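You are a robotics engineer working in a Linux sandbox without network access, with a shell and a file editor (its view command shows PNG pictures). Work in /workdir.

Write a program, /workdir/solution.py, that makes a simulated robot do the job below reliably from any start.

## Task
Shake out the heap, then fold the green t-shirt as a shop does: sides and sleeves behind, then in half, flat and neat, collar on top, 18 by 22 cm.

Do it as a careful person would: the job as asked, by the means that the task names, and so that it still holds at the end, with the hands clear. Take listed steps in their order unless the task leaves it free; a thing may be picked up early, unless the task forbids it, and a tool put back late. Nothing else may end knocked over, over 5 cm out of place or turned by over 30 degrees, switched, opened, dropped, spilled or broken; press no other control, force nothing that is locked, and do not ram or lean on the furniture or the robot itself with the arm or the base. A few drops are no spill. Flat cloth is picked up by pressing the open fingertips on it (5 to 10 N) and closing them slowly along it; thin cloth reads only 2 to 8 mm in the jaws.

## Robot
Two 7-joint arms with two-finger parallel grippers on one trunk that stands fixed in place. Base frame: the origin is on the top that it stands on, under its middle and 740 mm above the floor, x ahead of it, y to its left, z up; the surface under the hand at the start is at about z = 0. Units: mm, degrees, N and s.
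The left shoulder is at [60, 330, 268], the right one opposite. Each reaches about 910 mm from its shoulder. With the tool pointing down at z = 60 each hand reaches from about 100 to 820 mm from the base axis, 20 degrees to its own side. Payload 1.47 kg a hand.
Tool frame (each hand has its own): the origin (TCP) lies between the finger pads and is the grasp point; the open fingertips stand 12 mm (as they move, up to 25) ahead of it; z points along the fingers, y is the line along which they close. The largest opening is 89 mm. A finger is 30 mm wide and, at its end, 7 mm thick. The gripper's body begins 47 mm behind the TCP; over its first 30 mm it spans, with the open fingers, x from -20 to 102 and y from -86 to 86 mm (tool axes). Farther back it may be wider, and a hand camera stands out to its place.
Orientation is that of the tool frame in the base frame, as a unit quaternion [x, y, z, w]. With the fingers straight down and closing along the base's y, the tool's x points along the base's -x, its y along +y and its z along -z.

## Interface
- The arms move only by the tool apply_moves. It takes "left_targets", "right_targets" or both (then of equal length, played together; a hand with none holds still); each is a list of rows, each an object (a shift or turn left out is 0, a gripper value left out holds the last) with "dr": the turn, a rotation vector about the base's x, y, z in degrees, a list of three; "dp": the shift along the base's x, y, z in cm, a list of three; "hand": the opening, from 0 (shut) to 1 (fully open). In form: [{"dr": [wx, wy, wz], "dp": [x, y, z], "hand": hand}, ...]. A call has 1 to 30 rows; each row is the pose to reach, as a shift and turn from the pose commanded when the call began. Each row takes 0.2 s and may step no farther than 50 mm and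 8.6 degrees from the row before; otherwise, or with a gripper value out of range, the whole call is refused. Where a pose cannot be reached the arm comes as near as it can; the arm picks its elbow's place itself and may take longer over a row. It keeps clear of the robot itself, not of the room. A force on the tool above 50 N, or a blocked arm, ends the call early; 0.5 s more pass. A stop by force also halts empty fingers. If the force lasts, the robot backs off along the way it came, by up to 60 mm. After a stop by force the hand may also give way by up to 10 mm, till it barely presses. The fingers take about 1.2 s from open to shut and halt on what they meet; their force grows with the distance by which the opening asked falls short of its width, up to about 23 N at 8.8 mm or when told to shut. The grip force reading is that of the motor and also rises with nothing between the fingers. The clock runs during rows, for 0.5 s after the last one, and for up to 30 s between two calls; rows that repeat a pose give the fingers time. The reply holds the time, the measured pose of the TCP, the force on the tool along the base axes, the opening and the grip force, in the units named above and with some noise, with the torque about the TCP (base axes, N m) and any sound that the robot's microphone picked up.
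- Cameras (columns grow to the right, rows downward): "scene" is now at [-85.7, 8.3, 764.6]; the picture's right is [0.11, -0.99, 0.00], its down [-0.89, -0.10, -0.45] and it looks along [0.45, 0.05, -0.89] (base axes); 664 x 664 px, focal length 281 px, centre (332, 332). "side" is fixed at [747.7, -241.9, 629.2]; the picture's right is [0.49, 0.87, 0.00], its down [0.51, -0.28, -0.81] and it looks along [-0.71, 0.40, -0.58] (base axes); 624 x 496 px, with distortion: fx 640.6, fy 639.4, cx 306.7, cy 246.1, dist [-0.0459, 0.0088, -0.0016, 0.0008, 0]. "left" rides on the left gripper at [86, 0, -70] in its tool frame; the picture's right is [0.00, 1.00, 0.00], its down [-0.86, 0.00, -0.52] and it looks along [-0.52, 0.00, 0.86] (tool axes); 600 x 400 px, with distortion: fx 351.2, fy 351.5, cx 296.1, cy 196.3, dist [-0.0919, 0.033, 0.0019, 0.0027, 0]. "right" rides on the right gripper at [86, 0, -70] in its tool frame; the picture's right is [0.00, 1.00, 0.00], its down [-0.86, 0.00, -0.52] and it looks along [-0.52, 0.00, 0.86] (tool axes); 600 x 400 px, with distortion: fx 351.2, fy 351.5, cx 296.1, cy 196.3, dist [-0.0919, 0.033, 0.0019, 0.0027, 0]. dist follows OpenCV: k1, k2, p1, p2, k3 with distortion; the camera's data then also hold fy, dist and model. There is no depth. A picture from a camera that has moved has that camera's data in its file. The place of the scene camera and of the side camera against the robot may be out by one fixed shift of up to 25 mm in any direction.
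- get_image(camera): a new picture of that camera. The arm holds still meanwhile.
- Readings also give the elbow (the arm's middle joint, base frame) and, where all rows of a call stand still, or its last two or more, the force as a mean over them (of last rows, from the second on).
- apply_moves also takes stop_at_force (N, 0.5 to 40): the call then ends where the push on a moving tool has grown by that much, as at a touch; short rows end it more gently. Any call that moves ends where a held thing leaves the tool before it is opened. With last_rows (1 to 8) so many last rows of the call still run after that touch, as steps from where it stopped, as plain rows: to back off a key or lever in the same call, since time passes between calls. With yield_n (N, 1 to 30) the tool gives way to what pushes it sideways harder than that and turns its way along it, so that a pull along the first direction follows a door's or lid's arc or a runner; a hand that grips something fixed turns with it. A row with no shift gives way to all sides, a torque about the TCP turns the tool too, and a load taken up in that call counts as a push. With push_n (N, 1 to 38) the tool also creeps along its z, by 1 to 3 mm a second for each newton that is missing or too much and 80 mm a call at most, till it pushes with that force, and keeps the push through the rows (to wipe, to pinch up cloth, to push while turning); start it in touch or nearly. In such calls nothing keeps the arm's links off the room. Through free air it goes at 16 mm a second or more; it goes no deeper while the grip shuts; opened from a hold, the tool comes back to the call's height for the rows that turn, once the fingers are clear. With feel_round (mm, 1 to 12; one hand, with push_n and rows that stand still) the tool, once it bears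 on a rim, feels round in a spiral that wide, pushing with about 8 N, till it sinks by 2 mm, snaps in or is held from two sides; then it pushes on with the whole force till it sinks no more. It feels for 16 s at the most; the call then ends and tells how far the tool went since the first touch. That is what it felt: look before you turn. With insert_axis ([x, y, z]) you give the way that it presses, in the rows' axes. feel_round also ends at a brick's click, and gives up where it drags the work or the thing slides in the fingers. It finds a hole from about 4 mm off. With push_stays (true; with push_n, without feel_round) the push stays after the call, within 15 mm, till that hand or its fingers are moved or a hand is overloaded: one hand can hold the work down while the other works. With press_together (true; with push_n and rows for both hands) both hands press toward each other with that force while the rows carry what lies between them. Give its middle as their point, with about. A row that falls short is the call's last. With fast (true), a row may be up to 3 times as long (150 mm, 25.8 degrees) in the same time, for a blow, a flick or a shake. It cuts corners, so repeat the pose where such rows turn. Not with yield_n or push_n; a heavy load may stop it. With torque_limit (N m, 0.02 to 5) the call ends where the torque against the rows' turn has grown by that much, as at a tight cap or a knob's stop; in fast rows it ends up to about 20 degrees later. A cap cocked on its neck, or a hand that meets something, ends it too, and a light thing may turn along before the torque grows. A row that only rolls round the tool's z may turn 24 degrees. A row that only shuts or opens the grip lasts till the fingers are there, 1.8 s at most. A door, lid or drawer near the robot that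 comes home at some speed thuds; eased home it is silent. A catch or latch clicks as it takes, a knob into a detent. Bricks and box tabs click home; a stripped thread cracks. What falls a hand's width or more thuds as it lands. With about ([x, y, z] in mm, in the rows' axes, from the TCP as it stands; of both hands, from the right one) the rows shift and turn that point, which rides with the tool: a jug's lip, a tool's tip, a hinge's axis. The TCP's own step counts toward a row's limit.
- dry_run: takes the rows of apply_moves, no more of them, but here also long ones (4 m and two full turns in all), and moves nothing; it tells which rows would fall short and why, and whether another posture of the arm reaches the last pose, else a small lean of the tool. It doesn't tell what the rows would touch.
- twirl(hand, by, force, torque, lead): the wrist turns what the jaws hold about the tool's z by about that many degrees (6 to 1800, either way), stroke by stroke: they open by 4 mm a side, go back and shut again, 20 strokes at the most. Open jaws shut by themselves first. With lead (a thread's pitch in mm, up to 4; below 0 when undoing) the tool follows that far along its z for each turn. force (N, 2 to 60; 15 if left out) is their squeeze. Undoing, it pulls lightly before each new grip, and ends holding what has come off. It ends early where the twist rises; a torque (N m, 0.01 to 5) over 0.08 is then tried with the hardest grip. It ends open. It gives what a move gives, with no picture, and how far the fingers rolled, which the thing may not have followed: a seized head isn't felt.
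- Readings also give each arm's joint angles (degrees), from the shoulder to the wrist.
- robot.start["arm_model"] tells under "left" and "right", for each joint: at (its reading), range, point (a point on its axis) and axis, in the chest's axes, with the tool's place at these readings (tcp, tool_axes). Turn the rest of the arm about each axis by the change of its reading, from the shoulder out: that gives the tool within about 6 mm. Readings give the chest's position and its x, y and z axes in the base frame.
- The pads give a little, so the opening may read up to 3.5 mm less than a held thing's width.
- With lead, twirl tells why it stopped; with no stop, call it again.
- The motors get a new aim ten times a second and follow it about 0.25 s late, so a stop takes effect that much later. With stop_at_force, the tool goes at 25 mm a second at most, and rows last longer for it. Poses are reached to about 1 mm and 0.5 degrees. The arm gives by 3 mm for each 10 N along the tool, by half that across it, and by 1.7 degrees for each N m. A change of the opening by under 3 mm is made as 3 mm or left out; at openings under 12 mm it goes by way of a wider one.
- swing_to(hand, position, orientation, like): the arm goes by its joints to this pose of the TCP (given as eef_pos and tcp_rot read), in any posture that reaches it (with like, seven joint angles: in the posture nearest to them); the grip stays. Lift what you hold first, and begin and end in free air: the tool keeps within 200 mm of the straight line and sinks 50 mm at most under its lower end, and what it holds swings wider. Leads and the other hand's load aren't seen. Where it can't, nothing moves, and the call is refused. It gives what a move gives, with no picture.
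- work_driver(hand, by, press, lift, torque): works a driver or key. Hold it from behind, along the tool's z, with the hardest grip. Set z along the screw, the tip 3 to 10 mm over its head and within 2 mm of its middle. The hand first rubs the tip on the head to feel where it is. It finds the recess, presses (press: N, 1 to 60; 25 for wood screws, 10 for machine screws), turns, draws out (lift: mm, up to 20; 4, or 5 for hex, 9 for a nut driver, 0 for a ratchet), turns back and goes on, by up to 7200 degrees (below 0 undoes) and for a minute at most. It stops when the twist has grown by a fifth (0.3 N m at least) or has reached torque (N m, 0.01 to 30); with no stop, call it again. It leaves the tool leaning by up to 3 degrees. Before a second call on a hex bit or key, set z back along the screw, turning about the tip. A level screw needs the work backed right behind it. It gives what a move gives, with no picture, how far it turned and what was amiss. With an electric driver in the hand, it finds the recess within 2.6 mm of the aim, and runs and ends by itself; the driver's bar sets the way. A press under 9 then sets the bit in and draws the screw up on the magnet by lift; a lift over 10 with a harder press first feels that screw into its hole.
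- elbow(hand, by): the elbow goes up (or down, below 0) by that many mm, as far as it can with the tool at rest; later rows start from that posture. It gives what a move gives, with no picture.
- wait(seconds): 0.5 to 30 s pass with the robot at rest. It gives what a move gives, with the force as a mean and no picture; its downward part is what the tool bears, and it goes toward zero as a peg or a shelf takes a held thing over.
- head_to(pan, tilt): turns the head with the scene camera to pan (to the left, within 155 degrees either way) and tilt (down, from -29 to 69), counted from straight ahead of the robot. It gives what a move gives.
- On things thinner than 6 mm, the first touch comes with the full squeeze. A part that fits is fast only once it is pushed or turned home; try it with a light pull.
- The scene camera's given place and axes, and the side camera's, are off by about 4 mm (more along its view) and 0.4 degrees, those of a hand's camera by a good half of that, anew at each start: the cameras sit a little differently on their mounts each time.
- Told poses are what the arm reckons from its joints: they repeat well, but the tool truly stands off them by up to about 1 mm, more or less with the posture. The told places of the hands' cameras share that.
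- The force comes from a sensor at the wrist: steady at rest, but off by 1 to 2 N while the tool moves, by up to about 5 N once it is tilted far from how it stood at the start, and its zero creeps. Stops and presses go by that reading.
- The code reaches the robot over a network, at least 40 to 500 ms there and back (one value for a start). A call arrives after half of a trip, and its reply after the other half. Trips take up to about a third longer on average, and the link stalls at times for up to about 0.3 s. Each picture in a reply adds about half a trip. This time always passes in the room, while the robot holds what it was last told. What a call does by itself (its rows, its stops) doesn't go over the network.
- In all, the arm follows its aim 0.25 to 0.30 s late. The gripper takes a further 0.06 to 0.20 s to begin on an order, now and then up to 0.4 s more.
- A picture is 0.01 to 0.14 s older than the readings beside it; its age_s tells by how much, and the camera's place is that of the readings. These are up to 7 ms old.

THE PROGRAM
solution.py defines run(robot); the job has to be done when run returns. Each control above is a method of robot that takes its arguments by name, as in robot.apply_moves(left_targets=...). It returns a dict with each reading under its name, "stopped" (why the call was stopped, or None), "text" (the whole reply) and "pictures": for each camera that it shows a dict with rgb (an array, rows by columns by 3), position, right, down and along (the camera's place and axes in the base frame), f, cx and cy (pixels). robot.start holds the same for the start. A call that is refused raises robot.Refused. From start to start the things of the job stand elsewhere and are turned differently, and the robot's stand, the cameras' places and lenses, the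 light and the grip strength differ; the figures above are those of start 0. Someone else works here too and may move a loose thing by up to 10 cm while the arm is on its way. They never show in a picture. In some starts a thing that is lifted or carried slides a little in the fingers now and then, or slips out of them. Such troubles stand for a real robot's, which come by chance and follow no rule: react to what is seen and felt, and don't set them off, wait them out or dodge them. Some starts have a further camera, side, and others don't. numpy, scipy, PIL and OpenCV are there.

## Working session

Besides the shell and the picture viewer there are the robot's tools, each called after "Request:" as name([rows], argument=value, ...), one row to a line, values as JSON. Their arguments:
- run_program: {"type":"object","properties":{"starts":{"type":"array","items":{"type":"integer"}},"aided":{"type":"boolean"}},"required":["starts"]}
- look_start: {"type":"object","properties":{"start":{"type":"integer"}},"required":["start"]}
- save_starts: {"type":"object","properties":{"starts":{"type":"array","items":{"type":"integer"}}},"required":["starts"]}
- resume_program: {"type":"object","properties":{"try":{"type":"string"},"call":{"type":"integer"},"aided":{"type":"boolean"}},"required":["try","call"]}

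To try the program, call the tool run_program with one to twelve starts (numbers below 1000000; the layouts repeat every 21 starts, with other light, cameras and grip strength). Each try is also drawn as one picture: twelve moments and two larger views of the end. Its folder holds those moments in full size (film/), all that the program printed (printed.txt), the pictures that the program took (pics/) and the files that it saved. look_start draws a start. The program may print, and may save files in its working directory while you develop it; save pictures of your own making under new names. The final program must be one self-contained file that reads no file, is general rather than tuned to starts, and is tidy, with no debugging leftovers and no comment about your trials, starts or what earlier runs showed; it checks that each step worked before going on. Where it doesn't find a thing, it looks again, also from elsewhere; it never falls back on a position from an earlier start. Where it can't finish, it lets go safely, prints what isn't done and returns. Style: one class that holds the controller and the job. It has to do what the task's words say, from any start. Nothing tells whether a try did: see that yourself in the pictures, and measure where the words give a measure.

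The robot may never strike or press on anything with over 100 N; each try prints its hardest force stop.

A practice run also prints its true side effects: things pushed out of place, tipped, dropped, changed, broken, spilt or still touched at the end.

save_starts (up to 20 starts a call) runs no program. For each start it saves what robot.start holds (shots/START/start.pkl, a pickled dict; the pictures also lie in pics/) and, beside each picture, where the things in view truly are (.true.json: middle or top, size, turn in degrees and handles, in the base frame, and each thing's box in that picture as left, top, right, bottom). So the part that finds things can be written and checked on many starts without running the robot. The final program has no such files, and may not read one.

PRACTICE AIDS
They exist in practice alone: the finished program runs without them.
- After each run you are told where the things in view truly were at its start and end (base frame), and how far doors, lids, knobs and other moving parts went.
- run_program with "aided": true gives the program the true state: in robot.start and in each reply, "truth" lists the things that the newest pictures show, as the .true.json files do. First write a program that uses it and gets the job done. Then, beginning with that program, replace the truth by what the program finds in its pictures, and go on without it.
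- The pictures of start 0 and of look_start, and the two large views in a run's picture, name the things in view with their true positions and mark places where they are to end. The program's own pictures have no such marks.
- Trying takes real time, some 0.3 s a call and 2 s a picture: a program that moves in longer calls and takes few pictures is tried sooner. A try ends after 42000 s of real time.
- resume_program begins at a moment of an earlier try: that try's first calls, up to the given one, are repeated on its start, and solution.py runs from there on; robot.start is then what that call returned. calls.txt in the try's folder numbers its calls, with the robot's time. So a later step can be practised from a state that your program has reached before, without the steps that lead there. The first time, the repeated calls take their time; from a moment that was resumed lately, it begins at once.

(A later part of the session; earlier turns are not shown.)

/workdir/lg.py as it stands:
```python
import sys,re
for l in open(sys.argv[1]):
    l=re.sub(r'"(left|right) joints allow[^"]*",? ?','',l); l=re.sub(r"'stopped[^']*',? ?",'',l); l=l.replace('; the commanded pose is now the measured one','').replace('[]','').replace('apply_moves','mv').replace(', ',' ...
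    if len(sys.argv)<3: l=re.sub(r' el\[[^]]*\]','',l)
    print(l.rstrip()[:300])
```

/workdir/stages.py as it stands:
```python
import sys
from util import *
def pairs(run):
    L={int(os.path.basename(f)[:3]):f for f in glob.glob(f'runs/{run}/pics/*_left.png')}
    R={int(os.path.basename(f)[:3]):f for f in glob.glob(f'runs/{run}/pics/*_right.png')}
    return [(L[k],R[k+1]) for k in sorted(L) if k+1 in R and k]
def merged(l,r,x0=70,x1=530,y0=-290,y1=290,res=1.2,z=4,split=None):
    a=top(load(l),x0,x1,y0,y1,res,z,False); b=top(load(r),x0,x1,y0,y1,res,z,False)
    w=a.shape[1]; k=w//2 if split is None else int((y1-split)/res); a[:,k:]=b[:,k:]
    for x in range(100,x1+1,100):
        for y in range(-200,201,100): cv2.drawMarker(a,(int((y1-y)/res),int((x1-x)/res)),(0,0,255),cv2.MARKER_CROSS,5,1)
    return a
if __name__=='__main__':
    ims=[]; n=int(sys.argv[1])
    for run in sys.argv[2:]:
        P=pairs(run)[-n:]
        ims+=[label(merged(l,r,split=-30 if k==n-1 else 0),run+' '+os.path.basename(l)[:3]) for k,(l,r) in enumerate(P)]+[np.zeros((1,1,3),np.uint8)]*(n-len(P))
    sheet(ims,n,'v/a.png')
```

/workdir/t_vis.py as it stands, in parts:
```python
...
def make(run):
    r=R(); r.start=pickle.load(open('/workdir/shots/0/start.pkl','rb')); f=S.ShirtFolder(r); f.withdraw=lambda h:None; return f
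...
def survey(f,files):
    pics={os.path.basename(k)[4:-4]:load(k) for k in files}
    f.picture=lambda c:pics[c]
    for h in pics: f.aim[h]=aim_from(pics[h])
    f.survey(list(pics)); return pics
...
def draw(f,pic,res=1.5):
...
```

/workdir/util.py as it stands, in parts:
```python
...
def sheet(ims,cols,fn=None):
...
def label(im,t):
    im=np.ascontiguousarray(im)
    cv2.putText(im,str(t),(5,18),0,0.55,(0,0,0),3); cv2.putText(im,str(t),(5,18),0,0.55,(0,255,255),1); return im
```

View /workdir/v/a.png

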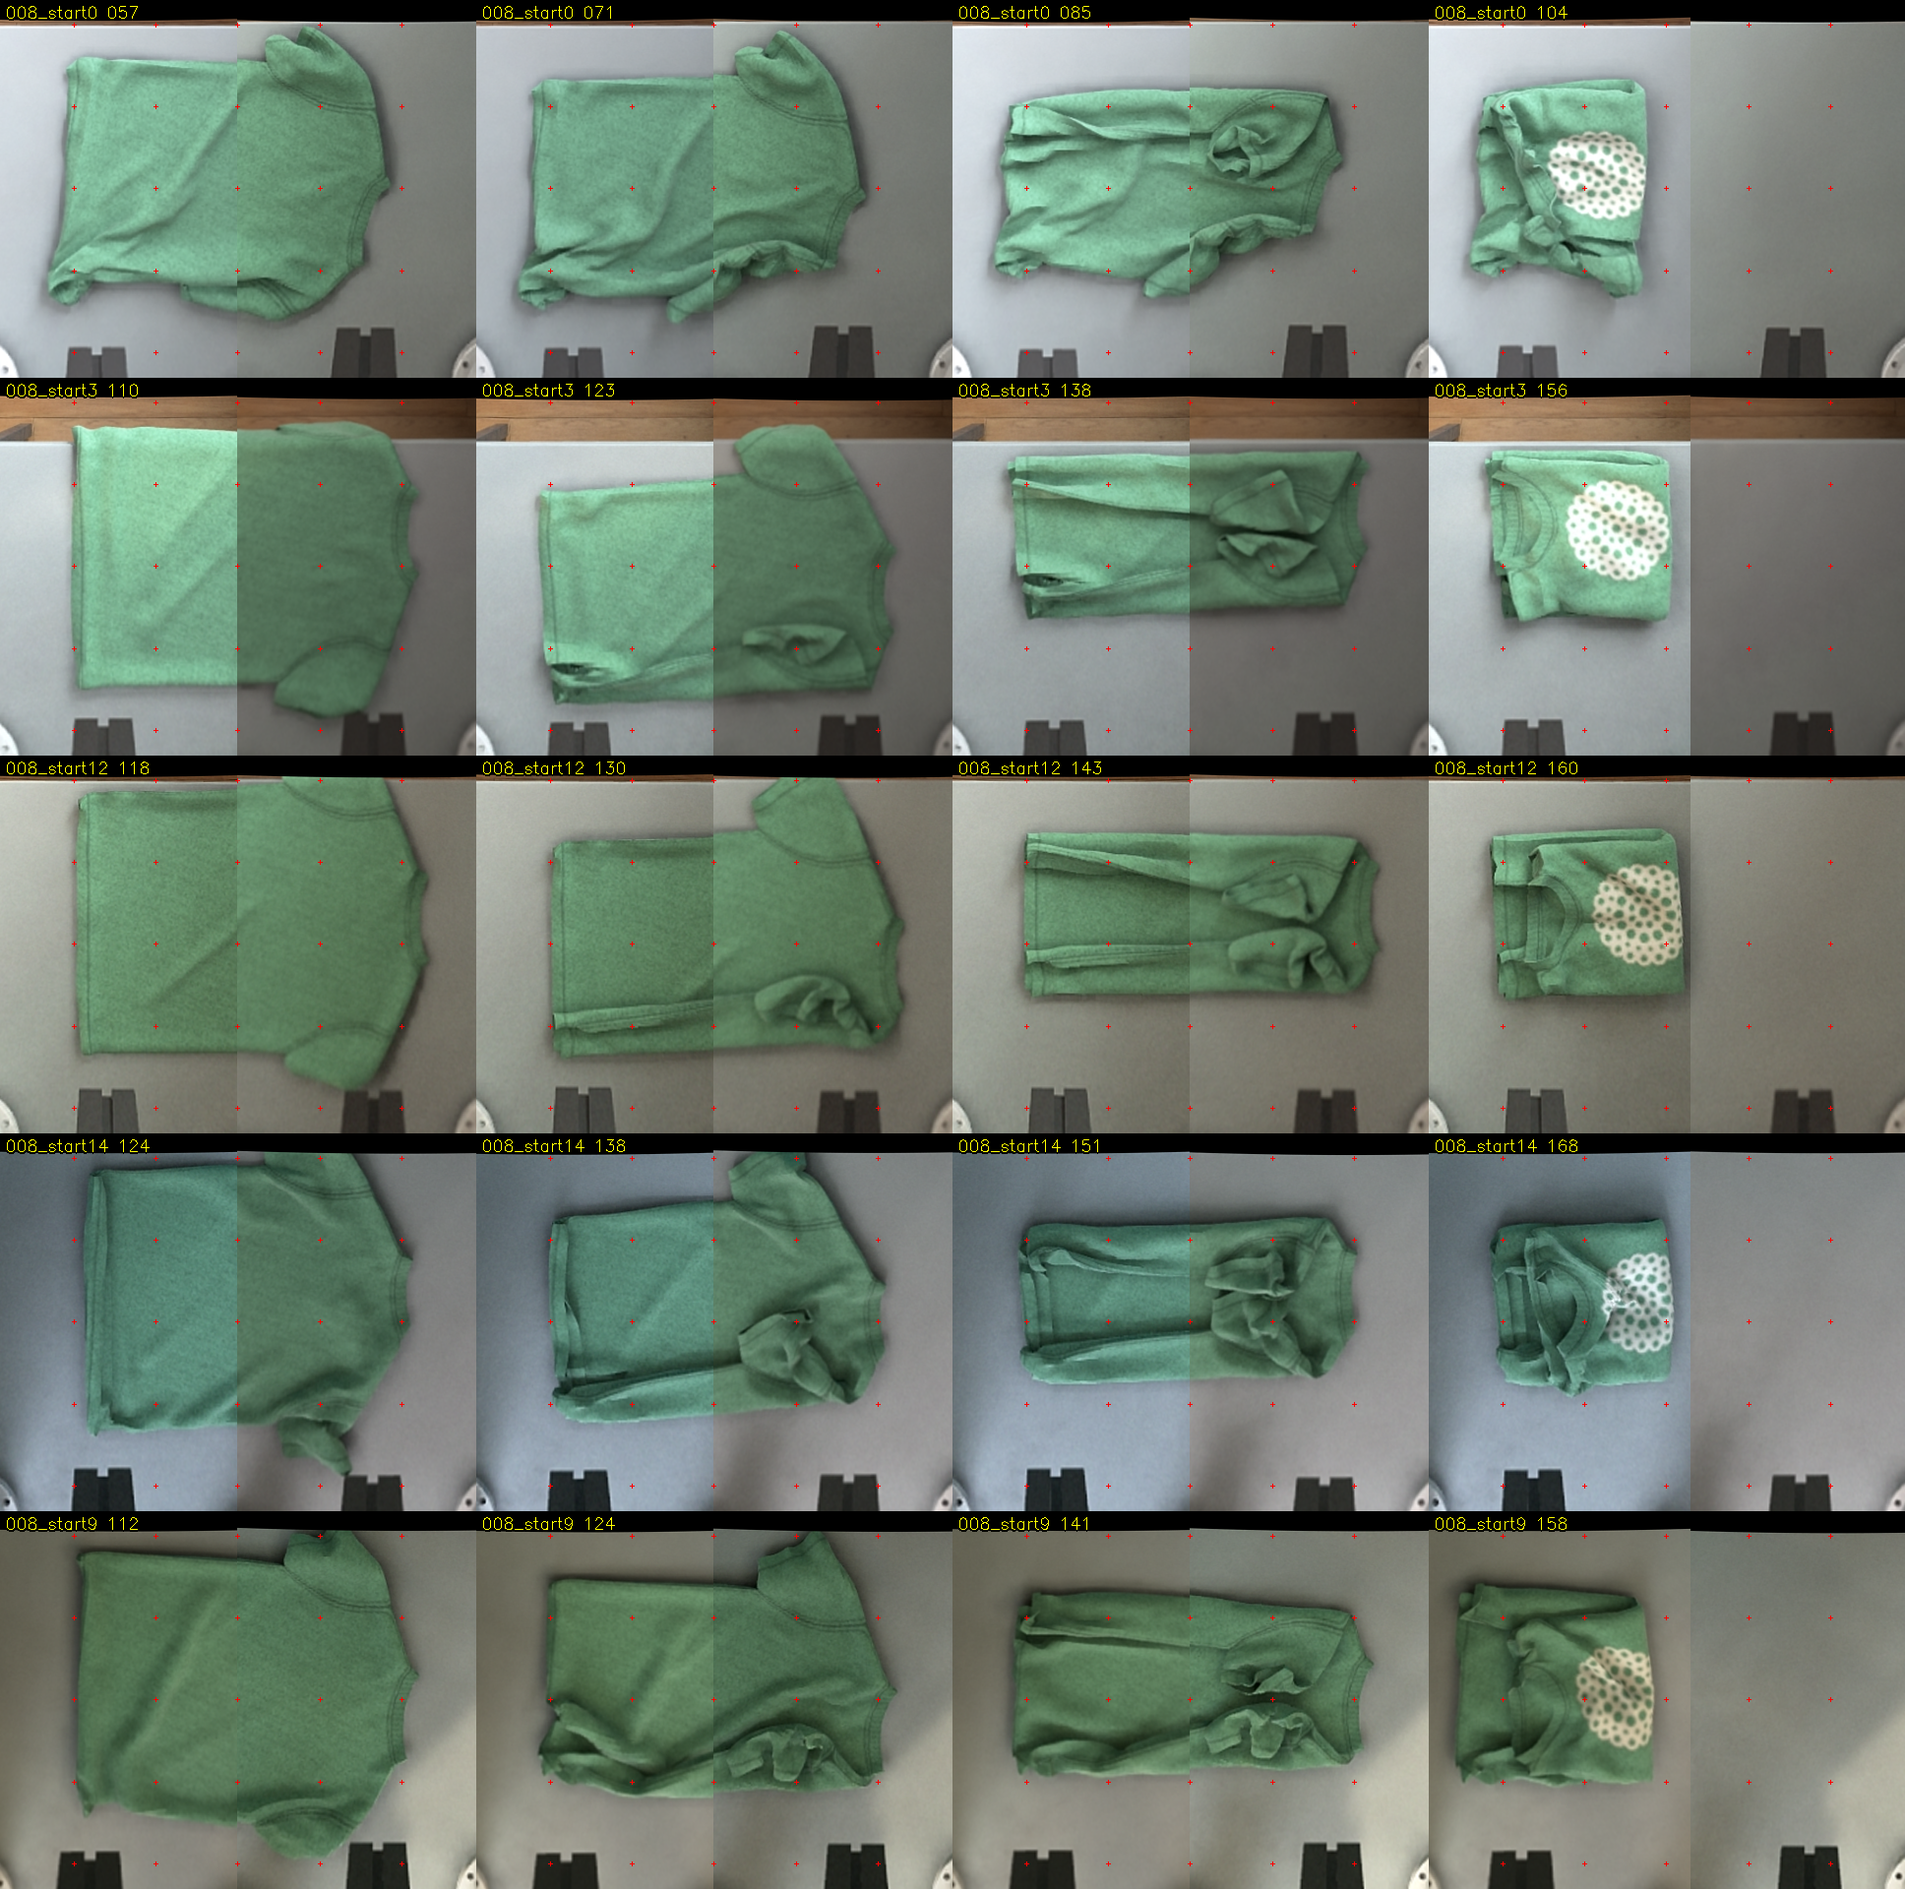

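```bash
cd /workdir && python3 - <<'EOF'
from util import *
ims=[]
for run in ('008_start3','008_start12'):
    fs=sorted(glob.glob(f'runs/{run}/pics/*_side.png'))[1:]
    print(run,[os.path.basename(f) for f in fs])
    ims+=[label(cv2.imread(f),run+os.path.basename(f)) for f in fs[:6]]
sheet(ims,3,'v/a.png')
EOF
python3 lg.py runs/008_start12/log.txt | tail -62 | cut -c1-200
```

```text
008_start3 ['117_side.png', '119_side.png', '130_side.png', '133_side.png', '150_side.png', '152_side.png', '158_side.png']
008_start12 ['125_side.png', '127_side.png', '137_side.png', '140_side.png', '154_side.png', '156_side.png', '162_side.png']
   hem (array([213.33748237,157.33748237]),array([ 223.33452378,-147.33452378]),array([0.99946211,0.03279482]))
   pinch {'left': [229.0,140.0,0.0,-88.0,0.0,-0.0,38.0],'right': [238.0,-129.0,0.0,92.0,-0.0,0.0,38.0]}
call           swing real 4 t 185.5   l [432,170,430,0,0,0] F[-0.7,0.3,-0.2] w0.0 r [430,-170,430,0,0,0] F[0.1,-0.4,-0.2] w0.0
call           swing real 6 t 187.6   l [430,170,430,0,0,0] F[-0.7,0.3,0.4] w0.0 r [430,-170,430,0,0,0] F[0.0,-0.4,-0.3] w0.0
call           apply real 7 t 190.5   l [229,141,40,-88,0,0] F[-0.9,0.5,0.2] w37.6 r [238,-129,39,92,0,0] F[0.2,0.0,-0.9] w37.6
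call           apply real 11 t 191.8   l [229,140,3,-88,0,0] F[-1.0,-0.1,1.1] w37.6 r [239,-129,2,92,0,0] F[-0.5,-0.7,3.0] w37.6
call           apply real 157 t 199.8   l [230,140,3,-88,0,0] F[-0.8,-0.4,3.4] w3.2 r [239,-128,3,92,0,0] F[0.5,0.3,2.8] w4.3
call           apply real 65 t 203.1   l [380,140,490,-90,0,0] F[-1.4,-0.4,0.0] w3.2 r [379,-140,490,90,0,0] F[0.0,0.9,-0.8] w4.0
call           apply real 14 t 204.1   l [380,140,530,-90,0,0] F[-0.9,-0.3,-0.3] w3.2 r [379,-139,530,90,0,0] F[-0.1,0.8,-0.6] w4.0
call           apply real 85 t 207.2   l [380,140,530,-90,0,0] F[-0.9,-0.9,-0.3] w3.2 r [380,-139,530,90,0,0] F[0.4,0.7,-0.6] w4.0
call           apply real 44 t 209.1   l [380,141,470,-90,0,0] F[-1.3,-1.2,0.2] w3.2 r [379,-140,470,90,0,0] F[0.4,0.8,-0.5] w4.0
   truth scene [[377,-164,471],[379,154,477],[356,186,140],[364,-156,120]] [394.0,13.0,71.0] 0.11 487.0
   hanging depth 414.0 at -21.0 print 12438.0
call           swing real 30 t 210.7   l [380,141,470,-90,0,0] F[-1.2,-1.1,-0.2] w3.2 r [380,-140,470,90,0,0] F[0.5,0.9,-0.7] w4.0
call           apply real 88 t 214.6   l [480,-273,444,-167,0,39] F[-1.3,-0.9,-1.4] w3.2 r [201,-273,445,0,25,24] F[1.1,-0.2,-0.9] w4.0
call           apply real 90 t 218.9   l [464,172,9,-176,0,8] F[-1.4,-0.6,0.5] w3.2 r [185,171,9,0,10,0] F[0.8,-0.2,-0.2] w3.6
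call           apply real 46 t 221.7   l [485,192,50,-175,0,8] F[-0.7,-0.2,0.2] w46.4 r [205,192,50,0,10,0] F[0.1,-0.2,-0.5] w45.5
call           apply real 8 t 223.7   l [484,149,302,-126,0,0] F[-0.5,-0.4,0.8] w0.0 r [296,-110,300,54,5,2] F[0.2,-0.1,-0.3] w0.0
call           apply real 9 t 226.2   l [430,171,430,0,0,0] F[-0.9,0.2,0.3] w0.0 r [430,-170,430,0,0,0] F[0.0,-0.1,-0.9] w0.0
   truth left [[166,189,4],[478,196,11],[513,-136,-66],[157,-116,1]] [331.0,-223.0,3.0] 0.91 29.0
   truth right [[166,189,4],[478,196,11],[513,-136,-66],[157,-116,1]] [331.0,-223.0,3.0] 0.91 29.0
   pinch {'left': [184.0,171.0,0.0,-88.0,0.0,-9.0,38.0],'right': [139.0,-152.0,0.0,92.0,-0.0,10.0,38.0]}
call           apply real 10 t 230.1   l [185,172,39,-88,5,-12] F[-2.1,0.8,0.4] w37.6 r [139,-152,40,92,4,13] F[0.1,-0.1,-0.7] w38.0
call           apply real 18 t 231.7   l [184,172,5,-89,0,-9] F[-1.5,0.3,1.7] w37.6 r [140,-151,6,92,0,10] F[-0.3,-0.9,3.3] w38.3
call           apply real 231 t 239.5   l [185,171,5,-89,0,-9] F[-1.1,-0.1,2.9] w4.0 r [140,-151,7,92,-1,10] F[0.6,-0.1,3.2] w4.0
call           apply real 51 t 241.4   l [140,170,11,-88,16,-18] F[-1.6,0.7,0.5] w4.0 r [95,-153,11,92,38,-12] F[0.4,-0.1,0.3] w4.0
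   truth side [[138,191,15],[419,197,11],[519,-136,-1],[92,-113,3]] [272.0,-222.0,2.0] 0.93 30.0
call           apply real 77 t 244.3   l [202,172,10,-88,5,0] F[-1.8,0.2,2.7] w4.0 r [266,-147,12,92,5,0] F[-0.8,-0.1,2.6] w4.0
   truth side [[199,193,8],[419,197,11],[519,-136,0],[250,-116,25]] [280.0,-224.0,2.0] 0.75 33.0
call           apply real 54 t 247.2   l [231,173,53,-88,8,-1] F[-1.2,0.1,0.2] w45.5 r [295,-148,53,91,5,0] F[-0.1,0.0,-0.7] w46.1
call           apply real 7 t 249.2   l [431,170,430,0,0,0] F[-1.2,0.3,0.2] w0.0 r [430,-170,430,0,0,0] F[-0.2,0.0,-0.6] w0.0
   truth left [[207,194,20],[419,197,11],[519,-136,-1],[228,-117,31]] [274.0,-223.0,3.0] 0.77 33.0
   truth right [[207,194,20],[419,197,11],[519,-136,-1],[228,-117,31]] [274.0,-223.0,3.0] 0.77 33.0
   pinch {'left': [404.0,175.0,0.0,-90.0,-0.0,-0.0,38.0],'right': [474.0,-117.0,0.0,90.0,0.0,0.0,38.0]}
call           apply real 9 t 252.4   l [403,175,40,-90,0,0] F[-1.0,0.0,-0.1] w38.3 r [474,-117,40,90,0,0] F[-0.1,-0.2,-0.2] w38.0
call           apply real 15 t 253.7   l [404,175,3,-90,0,0] F[-1.4,0.5,3.0] w38.3 r [474,-116,3,90,0,0] F[0.0,0.3,0.9] w38.0
call           apply real 233 t 262.3   l [404,175,3,-90,0,0] F[-1.7,-0.1,3.3] w4.3 r [475,-116,3,90,0,0] F[-0.4,-0.2,2.4] w3.6
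call           apply real 41 t 263.6   l [466,176,10,-90,0,0] F[-1.4,-0.3,0.2] w4.3 r [537,-116,10,90,0,0] F[-0.2,0.0,-0.6] w3.6
   truth side [[288,199,20],[477,199,16],[558,-129,-11],[302,-114,31]] [349.0,-220.0,3.0] 0.73 33.0
call           apply real 84 t 266.8   l [409,175,11,-90,-3,-8] F[-1.4,-0.3,2.7] w4.3 r [337,-116,11,90,-3,8] F[0.5,0.2,1.2] w3.6
   truth side [[285,200,20],[419,196,21],[362,-126,23],[293,-121,34]] [344.0,-220.0,3.0] 0.52 35.0
call           apply real 59 t 269.4   l [378,175,52,-90,-3,-8] F[-1.1,-0.1,0.2] w45.5 r [306,-116,52,90,-3,8] F[-0.1,0.1,-0.4] w46.1
call           apply real 18 t 271.5   l [430,170,430,0,0,0] F[-1.5,0.1,0.5] w0.0 r [430,-170,430,0,0,0] F[0.0,0.1,-0.2] w0.0
   truth left [[284,200,20],[418,201,24],[380,-135,21],[270,-139,32]] [344.0,-220.0,3.0] 0.53 35.0
   truth right [[284,200,20],[418,201,24],[380,-135,21],[270,-139,32]] [344.0,-220.0,3.0] 0.53 35.0
call           swing real 6 t 273.7   l [430,170,430,0,0,0] F[-1.4,-0.1,0.6] w0.0 r [430,-170,430,0,0,0] F[-0.2,-0.1,-0.2] w0.0
call           apply real 7 t 276.4   l [430,170,430,0,0,0] F[-1.5,-0.1,0.7] w0.0 r [336,-170,153,150,5,0] F[-0.3,-0.4,-0.3] w37.6
call           apply real 3 t 277.5   l [430,170,430,0,0,0] F[-1.5,-0.1,0.4] w0.0 r [305,-170,100,180,8,0] F[-0.3,-0.2,-0.4] w37.6
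   pinch {'left': [406.0,-207.0,3.0,0.0,8.0,0.0,38.0],'right': [270.0,-199.0,3.0,180.0,8.0,0.0,38.0]}
call           apply real 8 t 280.6   l [406,-207,41,0,8,0] F[-1.7,0.0,0.1] w38.0 r [270,-199,40,180,8,0] F[0.0,-0.2,-0.5] w37.6
call           apply real 38 t 282.7   l [406,-207,7,0,8,0] F[-1.3,0.1,1.0] w38.3 r [270,-199,8,180,8,0] F[-0.1,-0.3,0.2] w37.6
call           apply real 375 t 294.9   l [406,-208,7,0,8,0] F[-1.9,-0.4,2.6] w3.6 r [270,-199,7,180,8,0] F[-0.2,0.1,0.9] w3.2
call           apply real 92 t 298.6   l [406,33,123,0,14,0] F[-1.7,0.2,-0.1] w3.2 r [270,30,123,180,5,-3] F[0.1,0.0,-0.2] w2.0
   truth side [[286,189,20],[386,192,25],[358,31,9],[274,21,11]] [344.0,17.0,127.0] 0.33 144.0
call           apply real 42 t 300.7   l [406,162,22,0,4,14] F[-1.1,-0.4,-0.1] w3.2 r [270,154,22,180,-10,-4] F[0.3,-0.3,0.3] w2.0
   truth side [[288,208,19],[383,212,25],[362,72,7],[281,58,8]] [342.0,145.0,30.0] 0.29 47.0
call           apply real 60 t 303.7   l [414,192,64,0,4,14] F[-1.2,-0.6,-0.1] w46.4 r [262,165,63,180,-10,-4] F[-0.1,0.0,-0.1] w46.4
call           apply real 16 t 305.0   l [440,220,130,0,0,10] F[-0.8,-0.4,-0.2] w46.4 r [261,0,130,150,0,0] F[-0.4,0.3,0.1] w46.4
call           apply real 10 t 308.9   l [430,170,430,0,0,0] F[-1.8,-0.4,0.0] w0.0 r [430,-170,430,0,0,0] F[-0.1,0.2,-0.1] w0.0
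   truth left [[285,203,19],[379,211,25],[362,66,7],[282,53,9]] [336.0,172.0,12.0] 0.29 47.0
   truth right [[285,203,19],[379,211,25],[362,66,7],[282,53,9]] [336.0,172.0,12.0] 0.29 47.0
   truth side [[285,203,19],[379,211,25],[362,66,7],[282,53,9]] [336.0,172.0,12.0] 0.29 47.0
```

View /workdir/v/a.png

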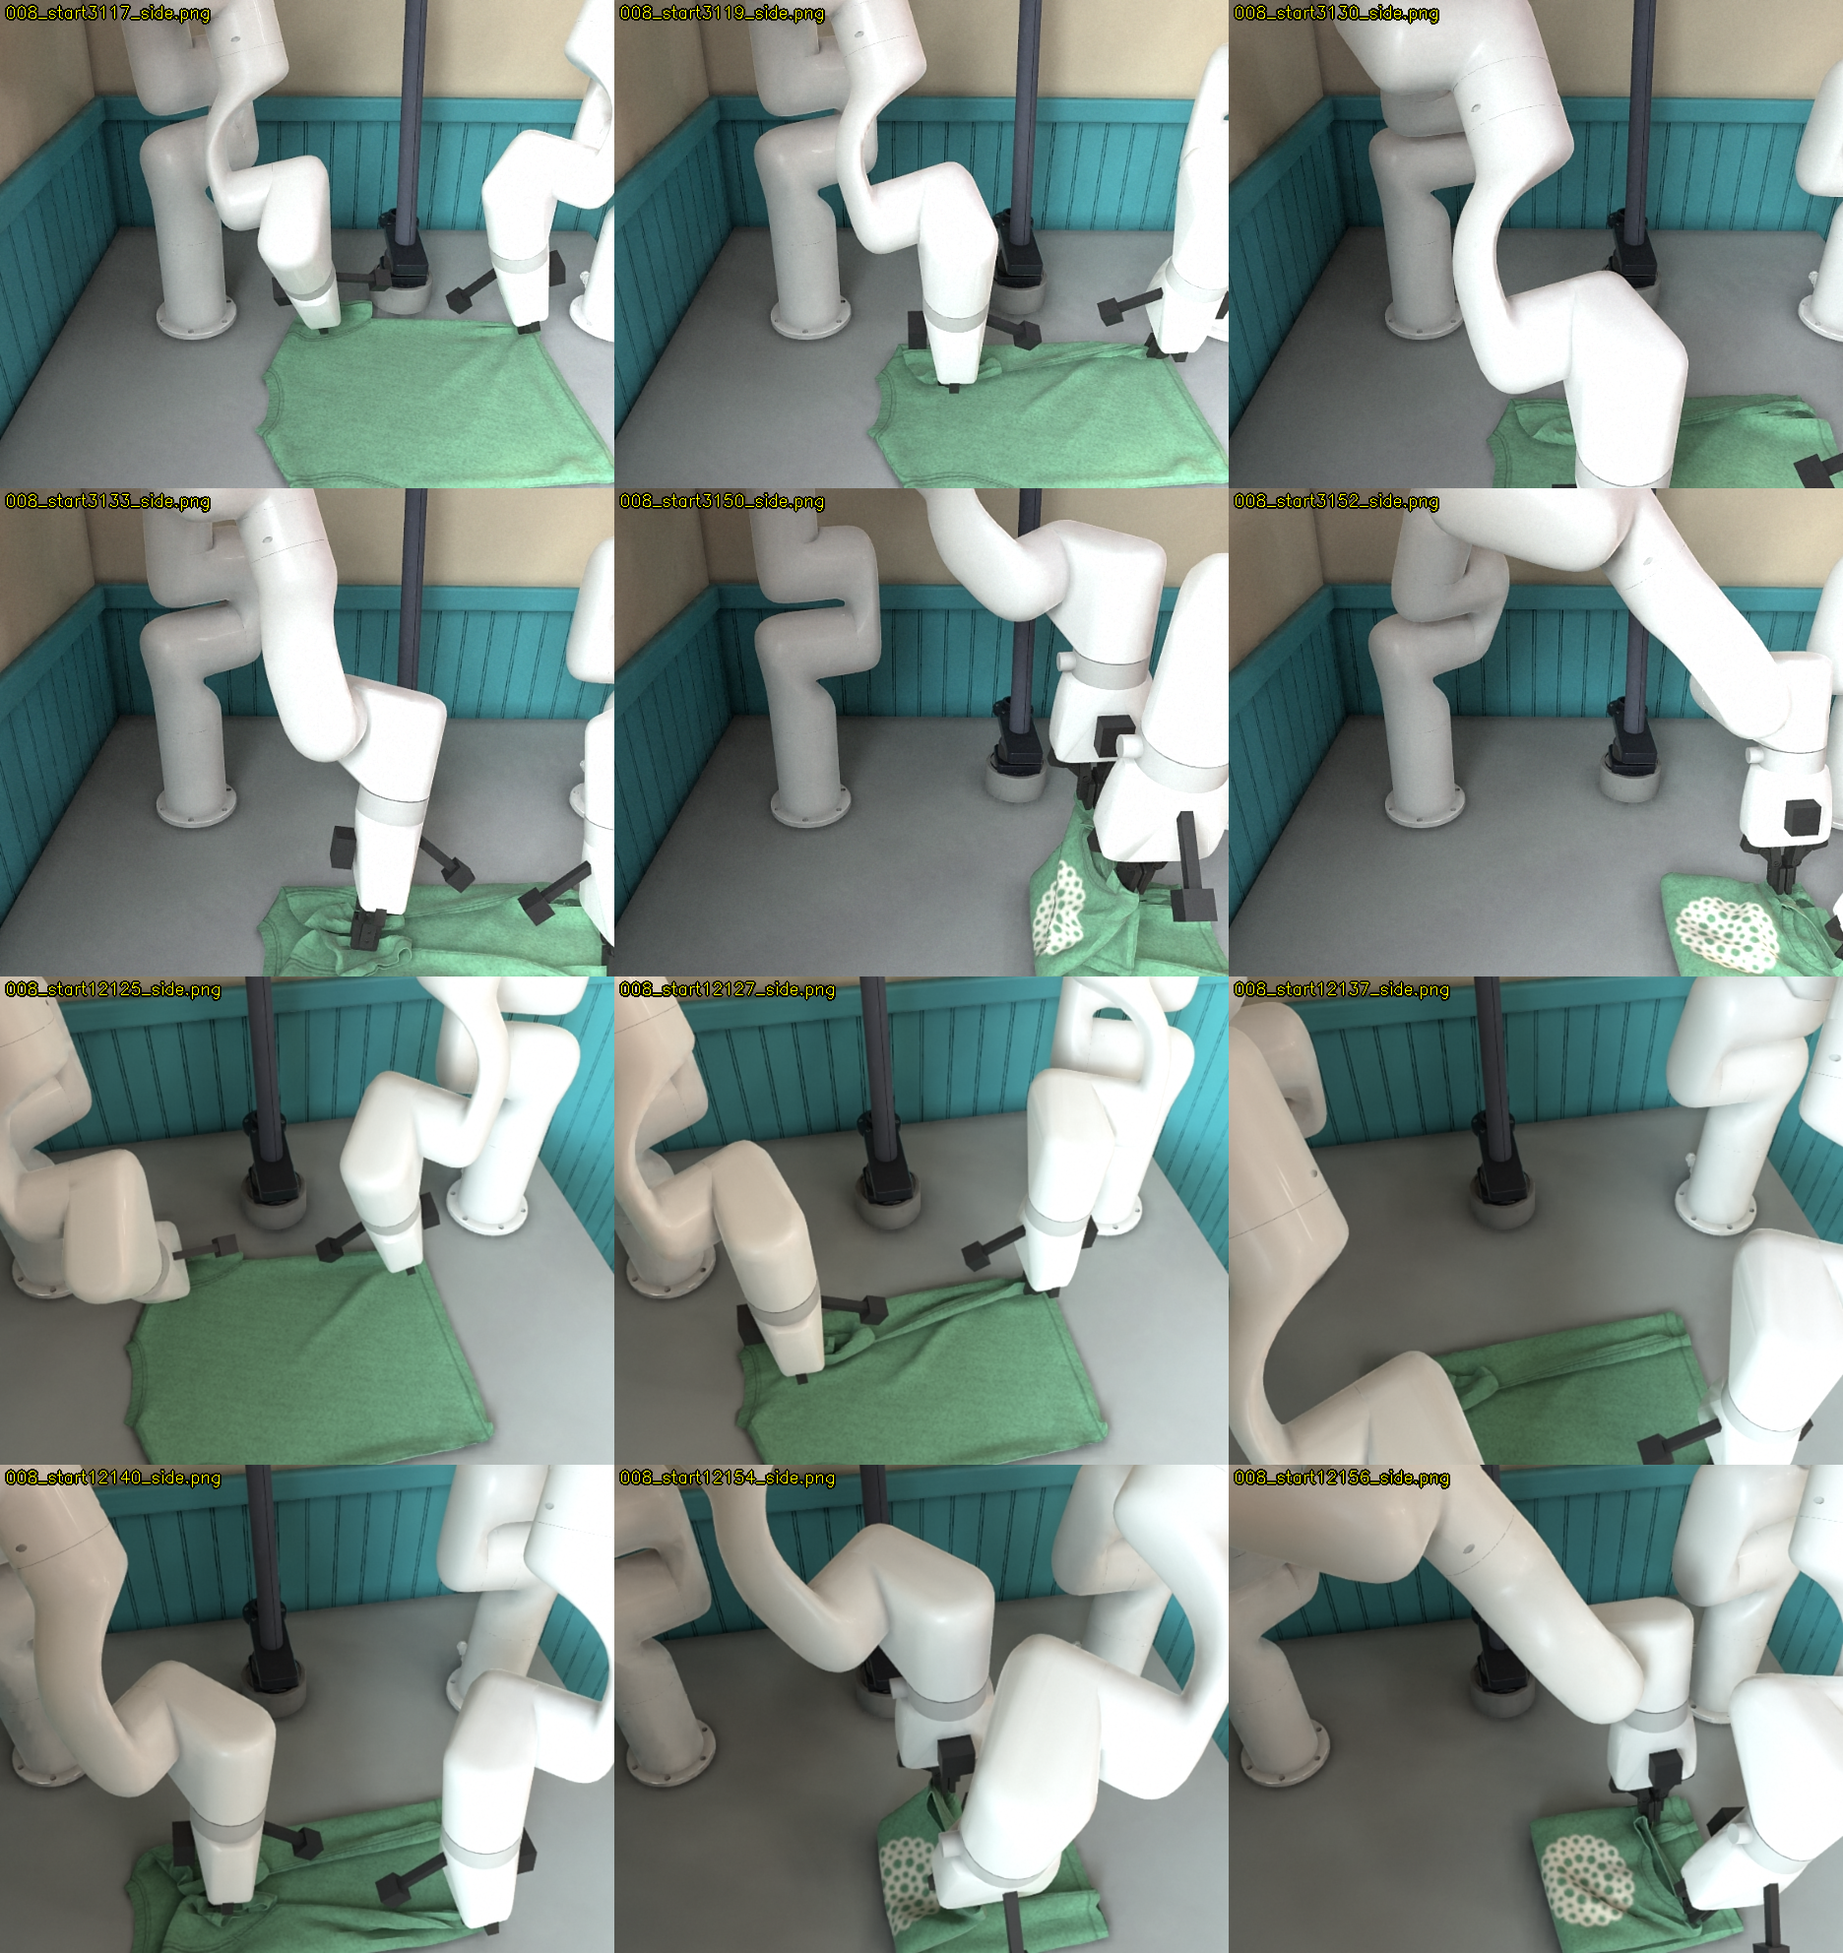

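```bash
cd /workdir && python3 - <<'EOF'
from stages import *
ims=[]
for run,k in (('008_start12',-4),('008_start12',-3),('008_start12',-2),('008_start3',-2)):
    l,r=pairs(run)[k]; ims.append(label(merged(l,r,110,530,-260,230,res=0.55,split=-20),run))
sheet(ims,2,'v/a.png')
ims=[]
import t_vis as V
f=V.make(0)
for l,r in pairs('008_start15'):
    p=V.survey(f,[l,r]); ims+=[cv2.resize(V.draw(f,p[h])[100:320,220:440],None,fx=2.2,fy=2.2,interpolation=cv2.INTER_CUBIC) for h in ('left','right')]
sheet(ims,4,'v/b.png')
EOF
```

```text
(no output)
```

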